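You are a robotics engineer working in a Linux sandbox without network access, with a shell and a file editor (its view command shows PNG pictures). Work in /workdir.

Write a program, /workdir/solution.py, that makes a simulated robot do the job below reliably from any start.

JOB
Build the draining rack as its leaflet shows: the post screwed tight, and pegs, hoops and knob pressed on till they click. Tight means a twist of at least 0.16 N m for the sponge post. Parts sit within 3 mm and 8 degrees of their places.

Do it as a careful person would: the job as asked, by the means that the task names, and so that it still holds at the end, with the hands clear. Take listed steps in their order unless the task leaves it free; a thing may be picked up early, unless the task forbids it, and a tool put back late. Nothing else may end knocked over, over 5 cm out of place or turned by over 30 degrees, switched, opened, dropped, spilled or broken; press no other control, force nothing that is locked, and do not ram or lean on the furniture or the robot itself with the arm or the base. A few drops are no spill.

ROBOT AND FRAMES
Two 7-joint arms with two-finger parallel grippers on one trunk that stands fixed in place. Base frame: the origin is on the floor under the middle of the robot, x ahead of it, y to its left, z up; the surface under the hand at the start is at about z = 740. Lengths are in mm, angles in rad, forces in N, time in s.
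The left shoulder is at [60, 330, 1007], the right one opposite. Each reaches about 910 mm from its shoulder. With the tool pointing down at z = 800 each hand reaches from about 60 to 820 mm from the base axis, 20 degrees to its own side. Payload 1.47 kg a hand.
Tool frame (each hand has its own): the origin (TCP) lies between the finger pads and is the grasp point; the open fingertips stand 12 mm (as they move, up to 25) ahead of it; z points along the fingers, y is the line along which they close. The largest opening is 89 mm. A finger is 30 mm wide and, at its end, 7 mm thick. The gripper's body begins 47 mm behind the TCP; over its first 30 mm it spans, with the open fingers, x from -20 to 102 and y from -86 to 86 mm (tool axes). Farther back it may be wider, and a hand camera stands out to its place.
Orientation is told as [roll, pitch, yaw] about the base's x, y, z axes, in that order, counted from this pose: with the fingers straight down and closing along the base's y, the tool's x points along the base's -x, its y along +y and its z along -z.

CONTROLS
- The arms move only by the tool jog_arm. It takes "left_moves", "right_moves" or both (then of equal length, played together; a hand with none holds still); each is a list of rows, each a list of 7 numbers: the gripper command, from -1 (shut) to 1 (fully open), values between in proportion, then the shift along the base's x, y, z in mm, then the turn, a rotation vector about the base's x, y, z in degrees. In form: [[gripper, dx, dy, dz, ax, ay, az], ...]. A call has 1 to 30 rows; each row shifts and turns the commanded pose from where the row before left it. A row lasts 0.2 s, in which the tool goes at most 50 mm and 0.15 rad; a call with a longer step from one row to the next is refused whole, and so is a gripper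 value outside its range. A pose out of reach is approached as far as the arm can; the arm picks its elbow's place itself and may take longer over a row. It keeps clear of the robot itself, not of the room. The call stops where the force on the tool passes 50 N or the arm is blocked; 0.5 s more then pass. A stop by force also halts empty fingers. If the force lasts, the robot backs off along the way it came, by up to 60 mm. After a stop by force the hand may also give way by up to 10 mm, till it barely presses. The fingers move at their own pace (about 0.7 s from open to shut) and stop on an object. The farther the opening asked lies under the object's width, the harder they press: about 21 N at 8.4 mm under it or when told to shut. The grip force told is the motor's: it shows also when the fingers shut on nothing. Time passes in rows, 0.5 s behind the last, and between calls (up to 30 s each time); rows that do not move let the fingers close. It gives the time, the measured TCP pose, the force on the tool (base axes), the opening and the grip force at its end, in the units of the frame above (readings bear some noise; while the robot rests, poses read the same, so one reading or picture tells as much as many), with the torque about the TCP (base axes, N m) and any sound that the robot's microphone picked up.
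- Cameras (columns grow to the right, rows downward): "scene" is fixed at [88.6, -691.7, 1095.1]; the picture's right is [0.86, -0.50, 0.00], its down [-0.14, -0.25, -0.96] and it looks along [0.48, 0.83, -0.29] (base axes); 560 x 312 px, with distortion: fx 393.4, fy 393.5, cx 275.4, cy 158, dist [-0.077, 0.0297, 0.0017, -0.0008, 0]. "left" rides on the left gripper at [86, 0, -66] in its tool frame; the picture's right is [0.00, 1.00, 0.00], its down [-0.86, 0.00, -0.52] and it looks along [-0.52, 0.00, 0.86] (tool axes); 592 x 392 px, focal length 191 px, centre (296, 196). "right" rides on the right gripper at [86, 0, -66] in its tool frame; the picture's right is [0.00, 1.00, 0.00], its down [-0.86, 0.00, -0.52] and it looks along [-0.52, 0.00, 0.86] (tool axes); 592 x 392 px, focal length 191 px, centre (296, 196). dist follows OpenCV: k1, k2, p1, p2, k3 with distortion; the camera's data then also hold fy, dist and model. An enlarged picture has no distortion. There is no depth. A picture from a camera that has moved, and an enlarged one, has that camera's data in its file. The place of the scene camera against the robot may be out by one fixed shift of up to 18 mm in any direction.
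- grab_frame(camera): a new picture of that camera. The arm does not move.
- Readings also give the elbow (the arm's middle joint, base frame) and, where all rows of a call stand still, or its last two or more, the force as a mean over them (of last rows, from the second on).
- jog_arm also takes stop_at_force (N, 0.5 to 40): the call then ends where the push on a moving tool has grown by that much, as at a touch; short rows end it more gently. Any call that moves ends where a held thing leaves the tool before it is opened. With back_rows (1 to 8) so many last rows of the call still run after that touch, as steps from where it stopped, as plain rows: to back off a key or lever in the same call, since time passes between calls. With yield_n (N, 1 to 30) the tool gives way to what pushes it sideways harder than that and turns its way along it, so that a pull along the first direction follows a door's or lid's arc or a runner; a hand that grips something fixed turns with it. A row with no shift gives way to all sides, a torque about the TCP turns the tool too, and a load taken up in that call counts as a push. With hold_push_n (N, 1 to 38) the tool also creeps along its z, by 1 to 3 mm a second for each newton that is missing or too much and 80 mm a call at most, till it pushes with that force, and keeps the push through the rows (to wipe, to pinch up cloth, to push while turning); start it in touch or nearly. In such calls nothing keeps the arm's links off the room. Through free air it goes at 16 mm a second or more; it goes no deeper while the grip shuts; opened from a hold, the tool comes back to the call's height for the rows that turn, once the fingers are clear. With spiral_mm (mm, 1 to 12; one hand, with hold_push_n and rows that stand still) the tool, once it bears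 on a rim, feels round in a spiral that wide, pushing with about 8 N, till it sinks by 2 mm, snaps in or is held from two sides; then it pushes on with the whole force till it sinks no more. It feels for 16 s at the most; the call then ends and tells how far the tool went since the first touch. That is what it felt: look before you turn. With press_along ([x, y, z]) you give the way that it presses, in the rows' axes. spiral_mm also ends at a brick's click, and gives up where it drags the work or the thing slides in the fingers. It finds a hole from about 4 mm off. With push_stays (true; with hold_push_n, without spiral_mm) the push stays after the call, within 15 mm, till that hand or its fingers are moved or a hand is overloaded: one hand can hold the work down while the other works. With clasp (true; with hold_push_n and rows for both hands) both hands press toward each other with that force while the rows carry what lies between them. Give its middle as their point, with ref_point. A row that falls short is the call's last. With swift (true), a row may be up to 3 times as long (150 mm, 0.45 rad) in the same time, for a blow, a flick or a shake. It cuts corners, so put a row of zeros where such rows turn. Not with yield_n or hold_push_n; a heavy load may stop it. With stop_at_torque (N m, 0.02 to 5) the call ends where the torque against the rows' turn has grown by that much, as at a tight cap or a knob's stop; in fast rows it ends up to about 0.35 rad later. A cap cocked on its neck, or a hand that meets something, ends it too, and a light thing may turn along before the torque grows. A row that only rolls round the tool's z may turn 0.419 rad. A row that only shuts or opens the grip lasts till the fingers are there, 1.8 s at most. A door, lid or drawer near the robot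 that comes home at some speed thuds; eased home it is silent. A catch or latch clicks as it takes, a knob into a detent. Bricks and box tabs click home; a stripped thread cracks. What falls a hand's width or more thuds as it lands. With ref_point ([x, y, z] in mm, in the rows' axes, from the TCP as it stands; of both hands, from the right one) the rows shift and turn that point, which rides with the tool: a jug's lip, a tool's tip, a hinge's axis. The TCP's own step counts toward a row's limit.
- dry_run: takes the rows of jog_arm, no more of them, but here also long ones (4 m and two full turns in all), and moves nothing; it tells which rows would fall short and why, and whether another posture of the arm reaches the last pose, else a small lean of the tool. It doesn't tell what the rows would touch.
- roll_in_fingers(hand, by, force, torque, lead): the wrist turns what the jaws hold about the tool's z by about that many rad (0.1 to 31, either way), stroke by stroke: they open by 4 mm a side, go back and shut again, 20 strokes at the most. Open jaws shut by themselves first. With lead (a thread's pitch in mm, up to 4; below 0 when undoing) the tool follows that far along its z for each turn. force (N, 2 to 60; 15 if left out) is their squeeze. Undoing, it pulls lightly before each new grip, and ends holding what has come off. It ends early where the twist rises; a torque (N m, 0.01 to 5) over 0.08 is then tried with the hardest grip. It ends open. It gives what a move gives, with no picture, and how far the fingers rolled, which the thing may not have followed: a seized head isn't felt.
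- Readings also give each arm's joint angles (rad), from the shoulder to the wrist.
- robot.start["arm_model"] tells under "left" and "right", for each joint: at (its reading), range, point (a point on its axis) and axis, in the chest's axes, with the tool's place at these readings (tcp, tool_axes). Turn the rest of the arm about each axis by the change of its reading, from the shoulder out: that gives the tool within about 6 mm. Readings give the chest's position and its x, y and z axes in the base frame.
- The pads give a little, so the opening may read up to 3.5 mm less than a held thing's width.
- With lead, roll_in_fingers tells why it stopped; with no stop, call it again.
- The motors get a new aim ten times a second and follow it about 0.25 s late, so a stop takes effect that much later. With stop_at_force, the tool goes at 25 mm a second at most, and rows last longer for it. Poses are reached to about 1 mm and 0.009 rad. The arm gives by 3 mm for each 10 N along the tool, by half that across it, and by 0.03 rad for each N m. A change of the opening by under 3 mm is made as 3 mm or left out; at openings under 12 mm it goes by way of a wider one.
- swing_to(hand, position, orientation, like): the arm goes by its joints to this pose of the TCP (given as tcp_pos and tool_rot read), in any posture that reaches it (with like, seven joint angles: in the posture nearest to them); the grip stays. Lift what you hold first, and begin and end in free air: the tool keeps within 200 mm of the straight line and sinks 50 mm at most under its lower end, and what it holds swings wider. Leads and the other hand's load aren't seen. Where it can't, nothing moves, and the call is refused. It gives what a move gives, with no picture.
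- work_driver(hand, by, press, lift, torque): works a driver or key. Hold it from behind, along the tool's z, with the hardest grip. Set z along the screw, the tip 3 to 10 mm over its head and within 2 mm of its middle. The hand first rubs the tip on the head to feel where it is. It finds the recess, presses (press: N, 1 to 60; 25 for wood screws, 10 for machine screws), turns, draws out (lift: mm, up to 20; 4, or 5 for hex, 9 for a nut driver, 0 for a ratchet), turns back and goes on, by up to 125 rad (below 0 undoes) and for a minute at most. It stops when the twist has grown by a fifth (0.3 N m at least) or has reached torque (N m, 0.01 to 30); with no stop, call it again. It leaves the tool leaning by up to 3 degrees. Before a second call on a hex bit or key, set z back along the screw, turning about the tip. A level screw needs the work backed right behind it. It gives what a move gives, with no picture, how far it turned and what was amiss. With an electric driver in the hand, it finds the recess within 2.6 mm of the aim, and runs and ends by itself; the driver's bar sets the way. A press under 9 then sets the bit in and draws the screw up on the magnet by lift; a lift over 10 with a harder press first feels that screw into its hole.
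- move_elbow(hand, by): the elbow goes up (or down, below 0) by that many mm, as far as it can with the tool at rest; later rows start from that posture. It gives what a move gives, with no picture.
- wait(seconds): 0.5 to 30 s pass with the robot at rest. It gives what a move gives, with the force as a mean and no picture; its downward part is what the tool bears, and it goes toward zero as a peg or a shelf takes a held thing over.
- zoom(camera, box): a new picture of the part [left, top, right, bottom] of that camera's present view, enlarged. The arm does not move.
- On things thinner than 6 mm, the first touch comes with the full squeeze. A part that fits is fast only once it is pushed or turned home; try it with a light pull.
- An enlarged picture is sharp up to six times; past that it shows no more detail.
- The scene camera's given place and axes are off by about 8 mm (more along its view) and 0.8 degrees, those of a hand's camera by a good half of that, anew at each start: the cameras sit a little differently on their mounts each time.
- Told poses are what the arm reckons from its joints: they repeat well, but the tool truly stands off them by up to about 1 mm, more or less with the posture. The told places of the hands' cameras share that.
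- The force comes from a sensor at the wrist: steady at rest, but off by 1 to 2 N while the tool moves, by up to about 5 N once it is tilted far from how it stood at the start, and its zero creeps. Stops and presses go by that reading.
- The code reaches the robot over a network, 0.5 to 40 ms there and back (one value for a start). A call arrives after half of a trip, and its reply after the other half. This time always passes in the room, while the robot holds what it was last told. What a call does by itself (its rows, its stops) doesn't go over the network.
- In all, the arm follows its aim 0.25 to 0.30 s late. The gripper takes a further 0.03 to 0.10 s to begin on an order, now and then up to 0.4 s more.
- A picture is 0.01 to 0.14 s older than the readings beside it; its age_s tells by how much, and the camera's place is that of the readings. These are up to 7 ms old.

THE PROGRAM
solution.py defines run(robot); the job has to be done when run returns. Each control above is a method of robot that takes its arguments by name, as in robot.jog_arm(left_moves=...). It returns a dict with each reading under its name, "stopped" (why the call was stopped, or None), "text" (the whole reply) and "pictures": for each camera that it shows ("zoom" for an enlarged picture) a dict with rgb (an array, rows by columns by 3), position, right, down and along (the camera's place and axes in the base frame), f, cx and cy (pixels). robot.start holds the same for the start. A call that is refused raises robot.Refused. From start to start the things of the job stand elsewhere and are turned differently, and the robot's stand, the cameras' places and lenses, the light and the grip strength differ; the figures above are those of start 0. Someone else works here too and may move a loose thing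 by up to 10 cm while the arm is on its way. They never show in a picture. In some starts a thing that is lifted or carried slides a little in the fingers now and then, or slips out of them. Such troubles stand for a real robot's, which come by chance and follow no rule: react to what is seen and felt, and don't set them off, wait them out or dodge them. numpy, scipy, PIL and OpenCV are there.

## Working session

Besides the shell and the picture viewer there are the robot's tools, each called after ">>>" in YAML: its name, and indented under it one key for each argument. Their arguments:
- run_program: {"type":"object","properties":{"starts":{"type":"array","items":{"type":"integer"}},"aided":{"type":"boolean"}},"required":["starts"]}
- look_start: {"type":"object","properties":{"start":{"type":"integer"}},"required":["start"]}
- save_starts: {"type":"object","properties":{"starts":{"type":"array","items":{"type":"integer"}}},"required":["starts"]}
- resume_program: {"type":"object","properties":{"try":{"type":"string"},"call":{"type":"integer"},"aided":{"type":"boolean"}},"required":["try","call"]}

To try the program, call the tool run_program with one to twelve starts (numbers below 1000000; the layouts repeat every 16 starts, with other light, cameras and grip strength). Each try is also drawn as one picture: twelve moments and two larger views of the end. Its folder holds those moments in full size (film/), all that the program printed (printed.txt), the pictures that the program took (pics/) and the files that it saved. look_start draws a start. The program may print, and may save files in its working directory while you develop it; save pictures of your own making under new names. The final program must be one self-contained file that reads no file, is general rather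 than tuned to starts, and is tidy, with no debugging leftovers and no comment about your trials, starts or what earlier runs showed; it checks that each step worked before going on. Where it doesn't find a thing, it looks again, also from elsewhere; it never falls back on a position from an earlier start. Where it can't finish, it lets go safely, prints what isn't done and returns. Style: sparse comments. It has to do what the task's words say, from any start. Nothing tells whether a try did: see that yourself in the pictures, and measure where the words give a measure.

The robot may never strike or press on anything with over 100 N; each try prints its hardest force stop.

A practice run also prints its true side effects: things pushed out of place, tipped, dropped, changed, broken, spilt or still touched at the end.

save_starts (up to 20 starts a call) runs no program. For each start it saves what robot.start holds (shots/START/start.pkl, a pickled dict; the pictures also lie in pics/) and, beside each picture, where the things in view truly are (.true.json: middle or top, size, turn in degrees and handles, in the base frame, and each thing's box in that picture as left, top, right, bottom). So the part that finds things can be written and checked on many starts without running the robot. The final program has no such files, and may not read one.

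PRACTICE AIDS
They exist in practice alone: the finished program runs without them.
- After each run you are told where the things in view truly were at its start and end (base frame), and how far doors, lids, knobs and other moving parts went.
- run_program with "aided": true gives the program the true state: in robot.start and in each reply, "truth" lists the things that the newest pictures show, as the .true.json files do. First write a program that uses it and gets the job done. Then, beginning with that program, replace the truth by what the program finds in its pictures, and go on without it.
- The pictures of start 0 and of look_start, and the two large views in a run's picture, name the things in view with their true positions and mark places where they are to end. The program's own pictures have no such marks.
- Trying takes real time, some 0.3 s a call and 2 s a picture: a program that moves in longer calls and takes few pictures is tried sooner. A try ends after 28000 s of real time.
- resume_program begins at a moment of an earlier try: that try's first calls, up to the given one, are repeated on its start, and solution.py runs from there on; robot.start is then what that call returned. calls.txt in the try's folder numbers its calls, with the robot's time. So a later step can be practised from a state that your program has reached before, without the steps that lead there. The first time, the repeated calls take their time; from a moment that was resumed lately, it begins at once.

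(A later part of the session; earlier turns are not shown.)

```bash
cd /workdir && python3 dev/sm.py 024
```

```text
024_start32 survey | 0@19 r45- E r65+. | 1@74 r45-. | 2@115 l65+. | 3@158 l55-s> l65+. | 4@215 l15+. | 5@245 l15+.. | 6@285 l15+. | 7@319 l15+. | 8@353 l0+. | 9@388 l0+. | 10@424 l0+. | 11@459 l0+. | 12@498 l45-> r0+. tighten | 13@624 r15-. | 14@670 r15+. | 15@700 r15+. | 16@741 r0+. | 17@773 r0+. !PRINT_The_rack_is_built.
024_start33 survey | 0@19 r65+. | 1@60 r45-. | 2@98 l125+> l65+. | 3@158 l90+> l65+. | 4@215 l15+ !_did_not_shut_on_the_peg_tip l15+ search found[448.4,211.3,749.2],[0.,0.,10.],False l15+. | 5@286 l15+. | 6@320 l15+. | 7@355 l30+. | 8@386 l0+. | 9@421 l0+. | 10@457 l0+. | 11@495 l45+> l0+. | 12@549 l45-> r0+. tighten | 13@671 l45+. | 14@719 r0+ r15+. | 15@763 r15+. | 16@805 r0+. | 17@837 r15+. !PRINT_The_rack_is_built.
024_start34 survey | 0@19 l65+. | 1@58 l65+. T1.8 | 2@98 r65+. | 3@139 l75+ E l45- E l90-> r45-. T1.0 | 4@219 r30+. | 5@254 r30+. | 6@285 r15+. | 7@320 r45+. | 8@354 r15+. | 9@394 l15+. | 10@437 l15+. | 11@475 l15+. | 12@512 find_rack r45-> r0+. tighten* | 13@680 r45+ !_not_shut_on_the_sponge_dish r15+ search found[503.8,-389.2,747.5],[0.,0.,10.],False r15+. | 14@760 r15+ r15+. | 15@802 r15+. | 16@845 r0+. | 17@880 r30+. !PRINT_The_rack_is_built.
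024_start35 survey | 0@19 l65+. | 1@58 l65+. T1.4 | 2@99 r65+. T2.8 | 3@142 l125+> l65+. | 4@203 l15+. | 5@234 l15+. | 6@265 r15+..... | 7@334 l30+ E !hrough_(it_would_fall_short) set_aside r15+. | 8@399 r15+. | 9@436 l0+. | 10@474 l0+. | 11@511 l45+> l15+. | 12@566 r45-> r0+................................. !st_does_not_go_onto_its_seat set_aside r0+ search found[431.2,49.8,795.8],[0.,0.,10.],False r0+................................. !st_does_not_go_onto_its_seat set_aside r0+ search found[437.9,-142.2,795.8],[0.,0.,10.],False r0+. tighten | 13@1335 r15+. | 14@1367 r0+ r0+. | 15@1401 r0+..... | 16@1475 r15+. | 17@1505 r15+. !PRINT_The_rack_is_built.
```

```bash
cd /workdir && ls && wc -l src/*.py && cat build.sh && cat dev/hooks.py && python3 dev/sm.py 024
```

```text
build.sh
dev
pics
runs
shots
solution.py
src
start0
   88 src/a_math.py
  152 src/b_shapes.py
  226 src/c_arm.py
  159 src/d_vision.py
  274 src/e_find.py
   77 src/f_terrain.py
  168 src/g_plan.py
  533 src/h_job.py
 1677 total
#!/bin/bash
# ./build.sh [dev files...]: joins the sources (and any dev files) into solution.py
cd /workdir; python3 - "$@" <<'P'
import sys,glob
parts=[open(f).read().strip('\n') for f in sorted(glob.glob('src/[a-z]_*.py'))+sys.argv[1:]]
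s='\n\n\n'.join(parts)+'\n'; compile(s,'solution.py','exec'); open('solution.py','w').write(s); print(s.count('\n'),'lines')
P


# ---- dev hooks
import pickle as _pk, time as _time, traceback as _tb, sys as _sys
np.set_printoptions(precision=1, suppress=True, linewidth=200)
_log = open('log.txt', 'w'); _n = [0]; _J = [None]; _print = print
def L(*a):
    _print(f"[{_n[0]} {_J[0].arms[0].readings['t']:.0f}]", *a, file=_log, flush=True)
def print(*a):
    L('PRINT', *a)
    if str(a[0]).startswith(('The rack', 'Stopped', 'While')): _print(f"[{_n[0]}]", *[str(x)[:70] for x in a])
def _wrap(cls, name, before=None, after=None):
    f = getattr(cls, name)
    def g(self, *a, **k):
        if before: before(self, *a, **k)
        r = f(self, *a, **k)
        if after: after(self, r, *a, **k)
        return r
    setattr(cls, name, g)
def _state(j):
    return dict(base=j.base, leaflet=j.leaflet and j.leaflet.pose, loose=[(p.kind.name, p.pose) for p in j.loose], astray=[p.astray for p in j.loose],
                fitted=[STEPS.index(s) for s in j.fitted], fast=[STEPS.index(s) for s in j.fast], lost=j.lost and (j.lost.kind.name, j.lost.pose),
                hold=j.hold, area=j.area, bounds=j.bounds, busy=j.busy and j.busy.side,
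                move=j.move and (j.move.part.kind.name, GRIPS[j.move.part.kind].index(j.move.grip)), call=_n[0],
                arms={a.side: dict(stand=a.stand, mount=a.mount, drift=a.drift, white=a.white, asked=a.asked, home=a.home) for a in j.arms},
                readings={k: v for k, v in j.arms[0].readings.items() if k not in ('pictures', 'text', 'truth', 'arm_model')})
def _called(arm, r, name, **k):
    _n[0] += 1
    if 'pictures' in r and name in ('zoom', 'grab_frame'):
        p = dict(list(r['pictures'].values())[0]); p['rgb'] = cv2.imencode('.png', p['rgb'])[1]
        f = _sys._getframe(); st = []
        while f: st.append(f.f_code.co_name); f = f.f_back
        with open('views.pkl', 'ab') as o: _pk.dump(dict(pic=p, side=arm.side, state=_state(_J[0]), stack=[s for s in st if s not in ('g', '_called', 'call', 'look')], truth=r.get('truth')), o)
    elif name == 'dry_run':
        if 'short' in r['text']: L('   DRY', len(k[arm.side + '_moves']), r['text'][26:][-170:])
    elif name == 'swing_to': L('   SWING', arm.read('joint angles'))
    elif name == 'move_elbow': L('   ELBOW', arm.read('elbow'), arm.read('joint angles'))
    else:
        s = arm.side; opts = {a[:9]: b for a, b in k.items() if not a.endswith('moves') and a != 'press_along'}
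        if name != 'wait' and opts and opts != {'stop_at_f': 7} or r.get('stopped') or r.get('heard'):
            L('   ', s[0], len(k.get(s + '_moves', ())), *[f'{a}={b}' for a, b in opts.items()], arm.pose[:3, 3], 'F', arm.read('contact_force'), 'w', arm.opening, (r.get('stopped') or '')[:170].replace('the force on the tool changed by as much as was asked', 'TOUCH').replace('stopped in ', '').split('; the commanded')[0], r.get('heard') or '')
_wrap(Arm, 'call', after=_called)
_wrap(Arm, 'twist', after=lambda a, r, p: L('    twist %.3f' % r, 'roll %.2f' % a.roll))
_wrap(Arm, 'grip', after=lambda a, r, w: L('    grip %.0f' % w, a.opening, a.read('finger_force'), a.pose[:3, 3], a.read('contact_force')))
_wrap(Job, '__init__', after=lambda j, r, robot: _J.__setitem__(0, j))
def _move(j, m, *a):
    g = m.grip
    L('MOVE', m.part.kind.name, m.part.middle, m.arm.side, 'lean %.0f%s skew %d' % (angle_between(g.pose[:3, 2], -Z), '+' if g.pose[2, 0] > -.01 else '-', g.skew), 'cost %.1f' % m.cost, 'final' if m.final else m.goal[:3, 3])
_wrap(Job, 'choose', after=_move)
def _dump(j, seat):
    with open('states.pkl', 'ab') as o: _pk.dump(dict(_state(j), step=STEPS.index(seat), clutter=cv2.imencode('.png', j.clutter)[1], model={a.side: (a.zero, a.limits, a.pivots, a.axes, a.tool, a.lens['f']) for a in j.arms}), o)
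_seat = [None]
def _step(j, seat):
    _seat[0] = seat; L('STEP', STEPS.index(seat), seat.kind.name)
_wrap(Job, 'do', before=_step)
for _name in ('survey', 'search', 'find_rack', 'put_down', 'set_aside', 'insert', 'press', 'screw', 'tighten', 'draw_near'):
    _wrap(Job, _name, before=lambda j, *a, _name=_name, **k: L(' ' + _name))
for _name in ('fill', 'search', 'sits'):
    _wrap(Job, _name, before=lambda j, *a: _dump(j, _seat[0]))
_wrap(Job, 'get_bearings', after=lambda j, r: L('stock', j.base[:2, 3], [(p.kind.name.split()[-1], *p.middle[:2].round().astype(int).tolist()) for p in j.loose]))
_wrap(Job, 'search', after=lambda j, r: print('found', j.found.kind.name, j.found.middle, j.found.pose[:3, 2] * 10, j.found.astray))
_wrap(Job, 'sits', after=lambda j, r, seat: r or print('NOT SITTING', seat.kind.name))
_cand = candidates
def candidates(*a):
    r = _cand(*a); L('  candidates', [('%.2f' % s, p.middle.round().tolist(), (p.pose[:3, 2] * 10).round().tolist(), int(p.astray)) for s, p in r[:4]]); return r
_fit = fit; _last = []
def fit(outlines, spread, reaches=(4, 2, 1)):
    x, q = _fit(outlines, spread, reaches); f = _sys._getframe(1); who = f.f_code.co_name
    if who == 'refine': who = f.f_back.f_code.co_name
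    if who == 'attempt': _last.append(q)
    if who.startswith(('sight', 'sits', 'peek')): L('  ', who, 'q %.2f' % q, 'n', sum(len(o.points) for o in outlines), np.where(np.array(spread) < .3, np.degrees(x), x)[np.array(spread) > 0])
    return x, q
_sl = Job.sight_load
def _sight_load(j, view):
    h = j.hold; _last.clear(); _sl(j, view); c = j.move.grip.centre; d = inv(h @ c) @ j.hold @ c
    L('   sight_load q %.2f/%.2f' % (_last[0], max(_last)), d[:3, 3], np.degrees(Rotation.from_matrix(d[:3, :3]).as_rotvec()))
Job.sight_load = _sight_load
def _rel(arm):
    j = _J[0]; seat = _seat[0]
    if j.hold is None or j.base is None: return arm.pose[:3, 3]
    p = arm.pose @ j.hold; return np.r_[(p - j.base @ seat.pose)[:3, 3], np.degrees(p[:2, 2])]
_bear = Arm.bear; _jog = Arm.jog; _trace = []
def bear(arm, force, depth):
    a = _rel(arm); _trace[:] = [1]; _bear(arm, force, depth)
    L('    bear', force, a, '->', _rel(arm), 'F', arm.read('contact_force') - arm.idle, arm.heard); L('       ', *_trace[1:]); _trace.clear()
def jog(arm, rows, **k):
    r = _jog(arm, rows, **k)
    if _trace: f = arm.read('contact_force') - arm.idle; _trace.append('%.1f:%.0f(%.1f)' % (_rel(arm)[2] % 100, f[2], norm(f[:2])))
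    return r
Arm.bear, Arm.jog = bear, jog
_sr = Job.sight_rack
def _sight_rack(j, view, *a):
    r = _sr(j, view, *a); seat = _seat[0]
    if _sys._getframe(1).f_code.co_name == 'sits' and seat.kind in (PEG, HOOP):
        part = Part(seat.kind, j.base @ seat.pose); others = [o for o in j.things() if norm((o.middle - part.middle)[:2]) > 3]
        x, q = _fit([Outline(view, seat.kind.solids, seat.kind.colour, moved(part.pose, part.pose[:3, 3]), screens([view], part, others)[0])], (.3, .3, 1, .05, .05, 0), (5, 3, 2, 1))
        L('   TILT q %.2f' % q, x[:3], np.degrees([x[4], -x[3]]))
    return r
Job.sight_rack = _sight_rack
_run = run
def run(robot):
    t0 = _time.time()
    try: dev_run(robot) if 'dev_run' in globals() else _run(robot)
    except Exception: _print(_tb.format_exc()[-250:]); L(_tb.format_exc())
    _print('wall %.0f sim %.0f' % (_time.time() - t0, _J[0].arms[0].readings['t']))
024_start32 survey | 0@19 r45- E r65+. | 1@74 r45-. | 2@115 l65+. | 3@158 l55-s> l65+. | 4@215 l15+. | 5@245 l15+.. | 6@285 l15+. | 7@319 l15+. | 8@353 l0+. | 9@388 l0+. | 10@424 l0+. | 11@459 l0+. | 12@498 l45-> r0+. tighten | 13@624 r15-. | 14@670 r15+. | 15@700 r15+. | 16@741 r0+. | 17@773 r0+. !PRINT_The_rack_is_built.
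024_start33 survey | 0@19 r65+. | 1@60 r45-. | 2@98 l125+> l65+. | 3@158 l90+> l65+. | 4@215 l15+ !_did_not_shut_on_the_peg_tip l15+ search found[448.4,211.3,749.2],[0.,0.,10.],False l15+. | 5@286 l15+. | 6@320 l15+. | 7@355 l30+. | 8@386 l0+. | 9@421 l0+. | 10@457 l0+. | 11@495 l45+> l0+. | 12@549 l45-> r0+. tighten | 13@671 l45+. | 14@719 r0+ r15+. | 15@763 r15+. | 16@805 r0+. | 17@837 r15+. !PRINT_The_rack_is_built.
024_start34 survey | 0@19 l65+. | 1@58 l65+. T1.8 | 2@98 r65+. | 3@139 l75+ E l45- E l90-> r45-. T1.0 | 4@219 r30+. | 5@254 r30+. | 6@285 r15+. | 7@320 r45+. | 8@354 r15+. | 9@394 l15+. | 10@437 l15+. | 11@475 l15+. | 12@512 find_rack r45-> r0+. tighten* | 13@680 r45+ !_not_shut_on_the_sponge_dish r15+ search found[503.8,-389.2,747.5],[0.,0.,10.],False r15+. | 14@760 r15+ r15+. | 15@802 r15+. | 16@845 r0+. | 17@880 r30+. !PRINT_The_rack_is_built.
024_start35 survey | 0@19 l65+. | 1@58 l65+. T1.4 | 2@99 r65+. T2.8 | 3@142 l125+> l65+. | 4@203 l15+. | 5@234 l15+. | 6@265 r15+..... | 7@334 l30+ E !hrough_(it_would_fall_short) set_aside r15+. | 8@399 r15+. | 9@436 l0+. | 10@474 l0+. | 11@511 l45+> l15+. | 12@566 r45-> r0+................................. !st_does_not_go_onto_its_seat set_aside r0+ search found[431.2,49.8,795.8],[0.,0.,10.],False r0+................................. !st_does_not_go_onto_its_seat set_aside r0+ search found[437.9,-142.2,795.8],[0.,0.,10.],False r0+. tighten | 13@1335 r15+. | 14@1367 r0+ r0+. | 15@1401 r0+..... | 16@1475 r15+. | 17@1505 r15+. !PRINT_The_rack_is_built.
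```

```bash
cd /workdir && cat src/h_job.py
```

```text
# ---------------------------------------------------------------- the job

SURVEY = [(480, 15, 110, -470), (650, 25, 110, -470), (650, 25, 320, -300), (650, 25, 520, -110), (480, 15, 520, -110), (480, 15, 320, -300)]
TWIST = 0.25                # N m; the post is tight from 0.16 on
STILL, BACK = np.eye(4), shift(z=-15)
POKES = [STILL] + [shift(*radius * spin(Z * angle)[0]) for radius, count in ((1.9, 6), (3.6, 12)) for angle in np.arange(count) * 2 * np.pi / count]


def overhead(x, y, lean=0.0, z=1000.0):
    return join(np.array([x, y, z, 0, -np.radians(lean), np.pi]))


def parking(arm):
    return overhead(310, 520 * arm.outward)


@lru_cache(None)
def part_skin(kind):
    return skin(kind.solids, 7)


class Job:
    def __init__(self, robot):
        readings = dict(robot.start)
        self.arms = [Arm(robot, readings, side) for side in ("left", "right")]
        self.planner = Planner(self.arms)
        self.base = self.leaflet = self.clutter = self.area = self.bounds = None
        self.loose = []
        self.fitted = []        # seats that have their part
        self.fast = []          # seats whose part has clicked or is screwed tight
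        self.lost = None        # a part that isn't where it was last known to be
        self.found = None       # the part that was last found by a search
        self.busy = None        # the arm at work
        self.move = None        # the move that it is making
        self.hold = None        # the pose, in its tool's frame, of the part that it holds

    # ------------------------------------------------------------ knowing where things are

    def rack(self):
        return [Part(seat.kind, self.base @ seat.pose) for seat in self.fitted]

    def fixtures(self):
        return [Part(BASE, self.base), self.leaflet]

    def things(self, *but):
        return self.fixtures() + self.rack() + [part for part in self.loose if part not in but]

    def terrain(self, *but):
        return Terrain(self.clutter, self.things(*but))

    def survey(self, z):
        self.park()
        views = []
        for x, lean, *sides in SURVEY:
            move_both(self.arms, [overhead(x, y, lean, z) for y in sides])
            views += [arm.look() for arm in self.arms]
        move_both(self.arms, [parking(arm) for arm in self.arms])
        for arm in self.arms:
            arm.rest()
        return views

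    def get_bearings(self):
        for z in (1000, 970, 1030):
            views = self.survey(z)
            for arm in self.arms:
                arm.white = table_colour([view for view in views if view.arm is arm])
            quality, base = find_base(views, (400, -400), (880, 400))
            if quality > 0.25:
                break
        else:
            raise Trouble("the base is not to be seen")
        seen = [calibrate(arm, [view for view in views if view.arm is arm], base) for arm in self.arms]
        self.base = frame(seen[0][:3, :3], (*np.mean(seen, 0)[:2, 3], TABLE))
        for arm, pose in zip(self.arms, seen):
            arm.stand = shift(*(self.base - pose)[:3, 3])
        self.leaflet = Part(LEAFLET, find_leaflet(views, self.base))
        self.bounds = self.base[:2, 3] - (310, 390), self.base[:2, 3] + (290, 530)
        for kind, count in KIT.items():
            self.loose += locate(kind, views, *self.bounds, self.things(), count, kind.tilts[:1], 0.7)
        self.area = np.array([self.base[:2, 3]] + [part.middle[:2] for part in self.loose])
        self.clutter = clutter_map(views, self.things(), self.area[:, 0].min() - 20)

    def views_over(self, spot, points=None):
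        """Three pictures of a place from well above it; enlarged ones, if points are given."""
        arm = self.busy if self.busy and spot[1] * self.busy.outward > -150 else self.arms[int(spot[1] < 0)]
        if self.hold is not None:
            arm = self.busy
        else:
            self.employ(arm, 89)
        views = []
        for x, y in ((-20, -70), (-20, 70), (-120, 0)):
            self.travel(arm, overhead(np.clip(spot[0] + x, 300, 690), spot[1] + y, 25, 940))
            views.append(arm.look(points, 30))
        return views

    def search(self):
        """Looks for the lost part, first round about and then all over the table, and closely at whatever might be it."""
        kind, spot = self.lost.kind, self.lost.middle[:2]
        ground, others = Terrain(self.clutter, self.fixtures()), self.things()[1:]
        for z in (None, 980, 1020):
            views = self.survey(z) if z else self.views_over(spot)
            low, high = np.add(self.bounds, [[-100], [100]]) if z else (spot - 190, spot + 190)
            tried = []
            for score, guess in candidates(kind, views, low, high, others, ground):
                if score > 0.8 and len(tried) < 3 and not any(near(guess, pose, 40, 181) for pose in tried):
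                    tried.append(guess.pose)
                    middle = guess.middle[:2]
                    close = self.views_over(middle, np.vstack(guess.solids))
                    for score, part in candidates(kind, close, middle - 60, middle + 60, others, ground)[:1]:
                        if score > 1.2:
                            self.lost, self.found = None, settled(part)
                            self.loose.append(self.found)
                            return
        raise Trouble(f"the {kind.name} is nowhere to be seen")

    def sight_part(self, arm, part):
        """Corrects a loose part's pose by a close look."""
        view = arm.look(np.vstack(part.solids), 25)
        hidden = screens([view], part, self.things(part))
        pose, quality = refine(part, [view], hidden)
        if quality < (0.15 if part is self.found else 0.35):
            return False
        part.pose = pose
        if part.kind.marks and pose[2, 2] > 0.9:
            part.pose = true_turn(part, view, hidden[0])
            part.pose = refine(part, [view], hidden, (2, 1))[0]
        return True

    def sight_load(self, view):
        """Corrects the pose of the part in the hand, which may have slid along the pads or swung between them."""
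        kind, centre, hidden = self.move.part.kind, self.move.grip.centre, view.hand()

        def attempt(slide):
            def place(x):
                return self.hold @ centre @ nudge(slide) @ nudge(x) @ inv(centre)

            outline = Outline(view, kind.solids, kind.colour, lambda x: view.tool @ place(x), hidden, 0.08)
            x, quality = fit([outline], (2.5, 0.4, 1.2, 0.08 if kind is HOOP else 0.008, 0.05, 0.008), (5, 3, 2, 1))
            return quality - 0.2 * np.any(slide), place(x)

        slides = [(x, 0, z, 0, swing, 0) for x in (0, -7, 7) for z in (0, -5, -10, 5) for swing in (0, -0.2, 0.2)]
        quality, hold = max(map(attempt, slides), key=lambda result: result[0])
        if quality > 0.3:
            self.hold = hold

    def sight_rack(self, view, reaches=(4, 2, 1)):
        """Corrects the base's pose by its studs, its ring and the parts on it."""
        def place(x):
            return self.base @ nudge([*x[:3], 0, 0, x[3]])

        load = [] if self.hold is None else [Part(self.move.part.kind, view.tool @ self.hold)]
        rack = self.rack()
        close = load + rack + [part for part in self.loose if norm(part.middle - self.base[:3, 3]) < 300]
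        hidden = view.hand() | view.cover([solid for part in close for solid in part.solids], 1 + view.f / 150)
        outlines = [Outline(view, solids, "white", place, hidden, 0.08) for solids in (STUD_TOPS, RING_TOP)]
        for part, seat in zip(rack, self.fitted):
            hidden = screens([view], part, [other for other in close if other is not part])[0]
            outlines.append(Outline(view, placed(seat.pose, seat.kind.solids), seat.kind.colour, place, hidden, 0.2))
        x, quality = fit(outlines, (reaches[0], reaches[0], 0.7, 0.005 * reaches[0]), reaches)
        if quality > 0.35:
            self.base = place(x)
        return quality > 0.35

    def find_rack(self):
        """Finds the base again after it has been moved."""
        views = self.views_over(self.base[:2, 3])
        if sum(self.sight_rack(view, (8, 5, 3, 2)) for view in views) < 2:
            _, pose = find_base(views, self.base[:2, 3] - 130, self.base[:2, 3] + 130)
            if pose is not None:
                self.base = max(alike(BASE, pose), key=lambda pose: pose[:3, 0] @ self.base[:3, 0])
            if not sum(self.sight_rack(view, (8, 5, 3, 2)) for view in views):
                raise Trouble("the base is not to be seen")

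    def sits(self, seat):
        """Whether a look shows the part in its seat."""
        arm = self.busy
        self.travel(arm, shift(z=25) @ arm.pose @ shift(z=-30), arm.pose)
        view = arm.look(placed(self.base @ seat.pose, [np.vstack(seat.kind.solids)])[0], 55)
        self.sight_rack(view)
        part = Part(seat.kind, self.base @ seat.pose)
        others = [other for other in self.things() if norm((other.middle - part.middle)[:2]) > 3]
        solids = seat.kind.solids[-1:] if seat.kind is DIVIDER else seat.kind.solids
        outline = Outline(view, solids, seat.kind.colour, lambda x: shift(*x) @ part.pose, screens([view], part, others)[0])
        x, quality = fit([outline], (1, 1, 2), (3, 2, 1))
        if quality > 0.3 and norm(x) < 3:
            return True
        self.fitted.remove(seat)
        self.lost = part
        self.search()
        if near(self.found, part.pose, 4, 8):
            self.loose.remove(self.found)
            self.fitted.append(seat)
        return seat in self.fitted

    # ------------------------------------------------------------ getting about

    def route(self, arm, goal):
        """A path up, over whatever is in the way, and down to where the hand is still clear above a tool pose."""
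        terrain = self.terrain()
        points = np.vstack(hand_skin(round(arm.opening), round(arm.asked if self.hold is None else arm.opening)))
        if self.hold is not None:
            points = np.vstack([points, apply(self.hold, part_skin(self.move.part.kind))])
        start, change = arm.course(goal)
        way = start + change * np.linspace(0, 1, 4 * int(duration(change)) + 5)[:, None]
        poses = join(way)
        depth = np.maximum(terrain.depth(apply(poses, points), 22), terrain.depth(arm.wrist(poses)[:, None], "wrist") + 45)
        top = way[:, 2] + np.maximum(depth + 15, 0)
        way[:, 2] = np.minimum(np.maximum.accumulate(top), np.maximum.accumulate(top[::-1])[::-1])
        reach = arm.wrist(join(way)) - arm.pivots[0]
        way[:, :2] -= 1.1 * unit(reach[:, :2]) * np.maximum(norm(reach, axis=1, keepdims=True) - STRETCH + 4, 0)
        return np.concatenate([paced([start, way[0]], 1.5), paced(way)[1:]])

    def travel(self, arm, *goals):
        """Takes the route to the first of some goals that the arm can get to."""
        stopped = "it would fall short"
        for goal in goals:
            path = self.route(arm, goal)
            if arm.reaches(path):
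                stopped = arm.jog(arm.rows(path))
                self.check_load()
                if not stopped and norm((arm.pose - path[-1])[:3, 3]) < 12:
                    return
                break
        self.planner.failed.append((arm, goal))
        raise Trouble(f"the {arm.side} hand did not get through ({stopped or 'it fell short'})")

    def rise(self):
        if self.busy:
            self.travel(self.busy, self.busy.pose)

    def park(self):
        if self.busy:
            self.rise()
            self.busy.asked = 89.0
            self.travel(self.busy, parking(self.busy))
            self.busy.rest()
        self.busy = None

    def employ(self, arm, opening):
        """Gets an empty hand ready, with the other one out of its way."""
        if self.busy is arm:
            self.rise()
        else:
            self.park()
        self.busy, arm.asked = arm, float(opening)

    def check_load(self):
        if self.hold is not None and self.busy.opening < min(0.5 * self.move.grip.width, 8):
            self.lost, self.hold = Part(self.move.part.kind, self.busy.pose @ self.hold), None
            raise Trouble(f"the {self.lost.kind.name} has slipped out of the fingers")

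    # ------------------------------------------------------------ handling parts

    def rests(self, kind, terrain, tilts):
        spots = terrain.free_spots(self.area, self.base[:2, 3] - (170, 0), 3)
        return [shift(*spot) @ turn(Z, yaw) @ kind.rest(tilt) for spot in spots for tilt in tilts for yaw in kind.turns(tilt, 45)]

    def plan(self, part, seat, detour, *without):
        terrain = self.terrain(part, *without)
        rests = self.rests(part.kind, terrain, part.kind.tilts[:2]) if detour else ()
        return self.planner.plan(part, terrain, self.busy, self.base @ seat.pose, rests)

    def choose(self, parts, seat):
        """The best next move for filling a seat; if every part for it is hemmed in, a neighbour goes out of the way."""
        for detour, most in ((False, 6), (True, 30)):
            move = min((self.plan(part, seat, detour) for part in parts), key=lambda move: move.cost)
            if move.cost < most:
                return move
        for part in parts:
            neighbours = sorted((other for other in self.loose if other is not part), key=lambda other: norm(other.middle - part.middle))
            for count, other in enumerate(neighbours[:5], 1):
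                if np.isfinite(self.plan(part, seat, True, *neighbours[:count]).cost):
                    rests = self.rests(other.kind, self.terrain(), other.kind.tilts[:1])
                    move = self.planner.plan(other, self.terrain(other), self.busy, None, rests)
                    if np.isfinite(move.cost):
                        return move
        self.park()
        self.lost = parts[0]
        self.loose.remove(self.lost)
        raise Trouble(f"no {seat.kind.name} is within reach")

    def pick(self, move):
        """Takes the part, unless a close look shows that the move has to be planned anew."""
        arm, part, grip, expected = move.arm, move.part, move.grip, move.part.pose
        self.employ(arm, grip.gap)
        self.travel(arm, shift(z=40) @ move.pick @ shift(z=-50), shift(z=55) @ move.pick)
        if not self.sight_part(arm, part):
            self.loose.remove(part)
            self.lost = part
            return False
        tool = part.pose @ inv(expected) @ move.pick
        if norm((tool - move.pick)[:3, 3]) > 6 or norm(turn_between(tool, move.pick)) > 0.12:
            return False
        self.travel(arm, tool @ BACK)
        self.planner.failed.append((arm, tool))
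        end = move.goal @ grip.pose
        if not arm.reaches(np.concatenate([arm.line(tool), self.route(arm, end), [end]])):
            self.planner.failed.append((arm, end))
            return False
        self.found = None
        if arm.move(tool @ BACK, 3, stop_at_force=7) or arm.move(tool, 3, stop_at_force=7):
            raise Trouble(f"the fingers met something on the way to the {part.kind.name}")
        miss = (inv(arm.pose) @ tool)[:3, 3] * (1, 0, 1)
        arm.grip(0)
        if not -4.5 < arm.opening - grip.width < 3 + 0.3 * abs(grip.skew):
            arm.grip(grip.gap)
            raise Trouble(f"the fingers did not shut on the {part.kind.name}")
        self.planner.failed.pop()
        self.loose.remove(part)
        self.move, self.hold = move, shift(*miss) @ inv(grip.pose)
        return True

    def release(self, arm):
        self.check_load()
        arm.grip(max(self.move.grip.width + 14, arm.opening + 10))
        self.hold = None
        arm.move(arm.pose @ BACK)

    def put_down(self, arm, rest):
        kind = self.move.part.kind
        self.travel(arm, rest @ inv(self.hold))
        self.sight_load(arm.look(apply(arm.pose @ self.hold, part_skin(kind)), 25))
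        arm.move(shift(z=10) @ rest @ inv(self.hold), stop_at_force=7)
        arm.lower(20, 3)
        self.release(arm)
        self.loose.append(Part(kind, rest))

    def set_aside(self):
        """Puts what the hand holds on a free piece of table."""
        kind, terrain = self.move.part.kind, self.terrain()
        rests = np.array([alike(kind, rest) for rest in self.rests(kind, terrain, kind.tilts)])
        openings = self.move.grip.width, self.move.grip.gap
        arm, tool = self.planner.best([self.busy], rests @ inv(self.hold), openings, terrain, shift(z=3))
        self.put_down(arm, tool @ self.hold)

    def peek(self, arm, tool, seat):
        """Sights the rack from where a hand that is turned like this has a seat in the middle of its picture."""
        spot = apply(self.base @ seat.pose, seat.entry * Z)
        self.travel(arm, shift(*(spot - apply(tool @ LENS, 190 * Z))) @ tool, shift(z=50) @ tool)
        view = arm.look(spot[None], 80)
        if not self.sight_rack(view):
            return False
        for under in self.rack():
            if under.kind in (PEG, POST) and norm(under.pose[:2, 3] - spot[:2]) < 10:
                hidden = view.hand() | view.cover(placed(view.tool @ self.hold, seat.kind.solids), 3)
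                pin = Outline(view, under.kind.solids[-1:], None, lambda x: shift(*x) @ under.pose, hidden)
                x, quality = fit([pin], (1.2, 1.2), (2.5, 1.5, 1))
                self.base = shift(*x * (quality > 0.5)) @ self.base
        return True

    def insert(self, arm, seat):
        """Brings the held part to its seat and feels its way in."""
        def aim(above=0.0):
            return shift(z=above) @ self.base @ seat.pose @ heading @ inv(self.hold)

        def height():
            self.check_load()
            return (arm.pose - aim())[2, 3]

        heading = inv(self.base @ seat.pose) @ self.move.goal
        if seat.kind is POST:
            self.travel(arm, aim(seat.entry + 10))
            before = arm.pose
            arm.jog(arm.rolls(2.6))
            heading = heading @ turn(Z, np.degrees(turn_between(before, arm.pose)[2]))
        for pokes in (7, 7, len(POKES)):
            if not self.peek(arm, aim(), seat):
                self.find_rack()
                self.planner.best([arm], aim(1), (self.move.grip.width, self.move.grip.gap), self.terrain(), STILL)
            self.travel(arm, aim(seat.entry + 10))
            arm.move(aim(seat.entry + 10), stop_at_force=7)
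            self.check_load()
            self.sight_load(arm.look(apply(arm.pose @ self.hold, part_skin(seat.kind)), 15))
            for offset in POKES[:pokes]:
                for above in (6, 4):
                    arm.move(offset @ aim(seat.entry + above))
                arm.lower(seat.entry + 7, 2.5)
                arm.bear(8, height() + 3)
                if height() < min(seat.entry - 3, 8.5):
                    return
                arm.move(shift(z=seat.entry + 6 - height()) @ arm.pose)
        self.planner.failed.append((arm, aim()))
        raise Trouble(f"the {seat.kind.name} does not go onto its seat")

    def press(self, seat):
        """Presses a part home with the shut fingertips; tells whether it clicked."""
        def top():
            return self.base @ seat.pose @ shift(z=seat.kind.height)

        before = top()
        arm, tool = self.planner.best(self.arms, alike(PEG, before)[:, None] @ FINGERTIPS, (0,), self.terrain(), shift(z=12))
        self.employ(arm, 0)
        self.travel(arm, shift(z=30) @ tool)
        self.sight_rack(arm.look(apply(self.base @ seat.pose, part_skin(seat.kind)), 55))
        arm.move(shift(z=8) @ top() @ inv(before) @ tool, 2, stop_at_force=7)
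        arm.lower(14, 2.5)
        arm.bear(34, 12)
        return bool(arm.heard)

    # ------------------------------------------------------------ the post

    def draw_near(self, seat):
        """Hooks the ring and draws the base in until an upright hand can get over the post's stud."""
        for _ in range(3):
            offset = min(((arm.pivots[0] - (self.base @ seat.pose)[:3, 3]) * (1, 1, 0) for arm in self.arms), key=norm)
            if norm(offset) < 690:
                return
            ring = self.base @ shift(*RING, FLOOR + 3)
            arm, tool = self.planner.best(self.arms, alike(PEG, ring) @ FINGERTIPS[0], (0,), self.terrain(), shift(z=10))
            self.employ(arm, 0)
            self.travel(arm, shift(z=60) @ tool)
            if self.sight_rack(arm.look(apply(self.base, RING_TOP[0]), 80)):
                tool = self.base @ shift(*RING, FLOOR + 3) @ inv(ring) @ tool
                arm.move(tool, stop_at_force=5)
                arm.move(shift(*unit(offset) * (norm(offset) - 682 + 16)) @ arm.pose, 12, stop_at_force=18)
                arm.move(shift(*unit(offset) * -5) @ arm.pose)
                self.base = shift(*unit(offset) * (norm(offset) - 682)) @ self.base
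            self.find_rack()

    def screw(self, arm):
        """Runs the post down its thread by rolling the wrist, with a fresh grip for each stroke."""
        for stroke in range(7):
            before = arm.twist(arm.pose[:3, 3])
            arm.jog(arm.rolls(-2.7), hold_push_n=5)
            self.check_load()
            place = arm.pose[:3, 3]
            if stroke == 6 or stroke > 2 and arm.twist(place) - before > 0.06:
                return
            arm.grip(30)
            arm.move(shift(z=3) @ arm.pose)
            arm.jog(arm.rolls(2.7))
            arm.move(frame(arm.pose[:3, :3], place))
            arm.grip(0)

    def tighten(self, seat):
        """Turns the post by its knurled foot until the wrist feels the twist; tells whether it has."""
        shaft = Part(replace(POST, solids=POST.solids[2:]), self.base @ seat.pose)
        terrain = Terrain(self.clutter, [thing for thing in self.things() if thing.kind is not POST] + [shaft])
        tools, middle = alike(POST, shaft.pose)[:, None] @ np.array([grip.pose for grip in FOOT_GRIPS]), shaft.pose[:3, 3]
        arm, tool = self.planner.best(self.arms, tools, (30, 44), terrain, STILL, about(middle, -20), about(middle, -40))
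        self.employ(arm, 44)
        self.travel(arm, shift(z=20) @ tool @ shift(z=-30), tool)
        self.sight_rack(arm.look(np.vstack(shaft.solids), 55))
        tool, middle = self.base @ seat.pose @ inv(shaft.pose) @ tool, (self.base @ seat.pose)[:3, 3]
        self.travel(arm, tool)
        if arm.move(tool, stop_at_force=7):
            self.planner.failed.append((arm, tool))
            raise Trouble("the fingers met something on the way to the post's foot")
        idle, twists = arm.twist(middle), [0.0, 0.0]
        arm.grip(0)
        while len(twists) < 20 and twists[-1] < TWIST:
            arm.move(about(middle, -2.2) @ arm.pose, 2)
            twists.append(arm.twist(middle) - idle)
        arm.grip(44)
        return twists[-1] > TWIST or np.mean(twists[-6:]) > 0.8 * TWIST

    # ------------------------------------------------------------ one step, and all of them

    def fill(self, seat):
        """Makes one move towards filling a seat."""
        parts = [part for part in self.loose if part.kind is seat.kind]
        if not parts:
            self.lost = Part(seat.kind, self.base)
            return
        if self.busy and self.busy.contorted:
            self.park()
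        if seat.kind is POST and not parts[0].astray:
            self.draw_near(seat)
        move = self.choose([part for part in parts if part.astray] or parts, seat)
        arm = move.arm
        if not self.pick(move):
            return
        if not move.final:
            self.put_down(arm, move.goal)
            return
        self.insert(arm, seat)
        if seat.kind is POST:
            self.screw(arm)
        if seat.click and not arm.heard:
            arm.bear(26, 10)
        if seat.click and arm.heard:
            self.fast.append(seat)
        self.release(arm)
        self.fitted.append(seat)

    def do(self, seat):
        troubles, self.planner.failed = 0, []
        for _ in range(30):
            try:
                self.rise()
                if self.hold is not None:
                    self.set_aside()
                elif self.lost:
                    self.search()
                elif seat not in self.fitted:
                    self.fill(seat)
                elif not self.sits(seat):
                    self.fast = [other for other in self.fast if other is not seat]
                elif seat in self.fast or not (seat.click or seat.kind is POST):
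                    return
                elif self.press(seat) if seat.click else self.tighten(seat):
                    self.fast.append(seat)
            except Trouble as trouble:
                print(f"{seat.kind.name}: {trouble}")
                troubles += 1
                if troubles > 5:
                    break
        raise Trouble(f"the {seat.kind.name} could not be fitted")

    def let_go(self):
        """Ends with both hands empty and clear, whatever has happened."""
        for _ in range(3):
            try:
                if self.hold is not None:
                    self.set_aside()
                self.park()
                return
            except Trouble as trouble:
                print(f"While letting go: {trouble}")


def run(robot):
    job, todo = Job(robot), list(STEPS)
    try:
        job.get_bearings()
        while todo:
            job.do(todo[0])
            todo.pop(0)
        print("The rack is built.")
    except Trouble as trouble:
        print(f"Stopped: {trouble}. Not done:", ", ".join(seat.kind.name for seat in todo))
    finally:
        job.let_go()
```

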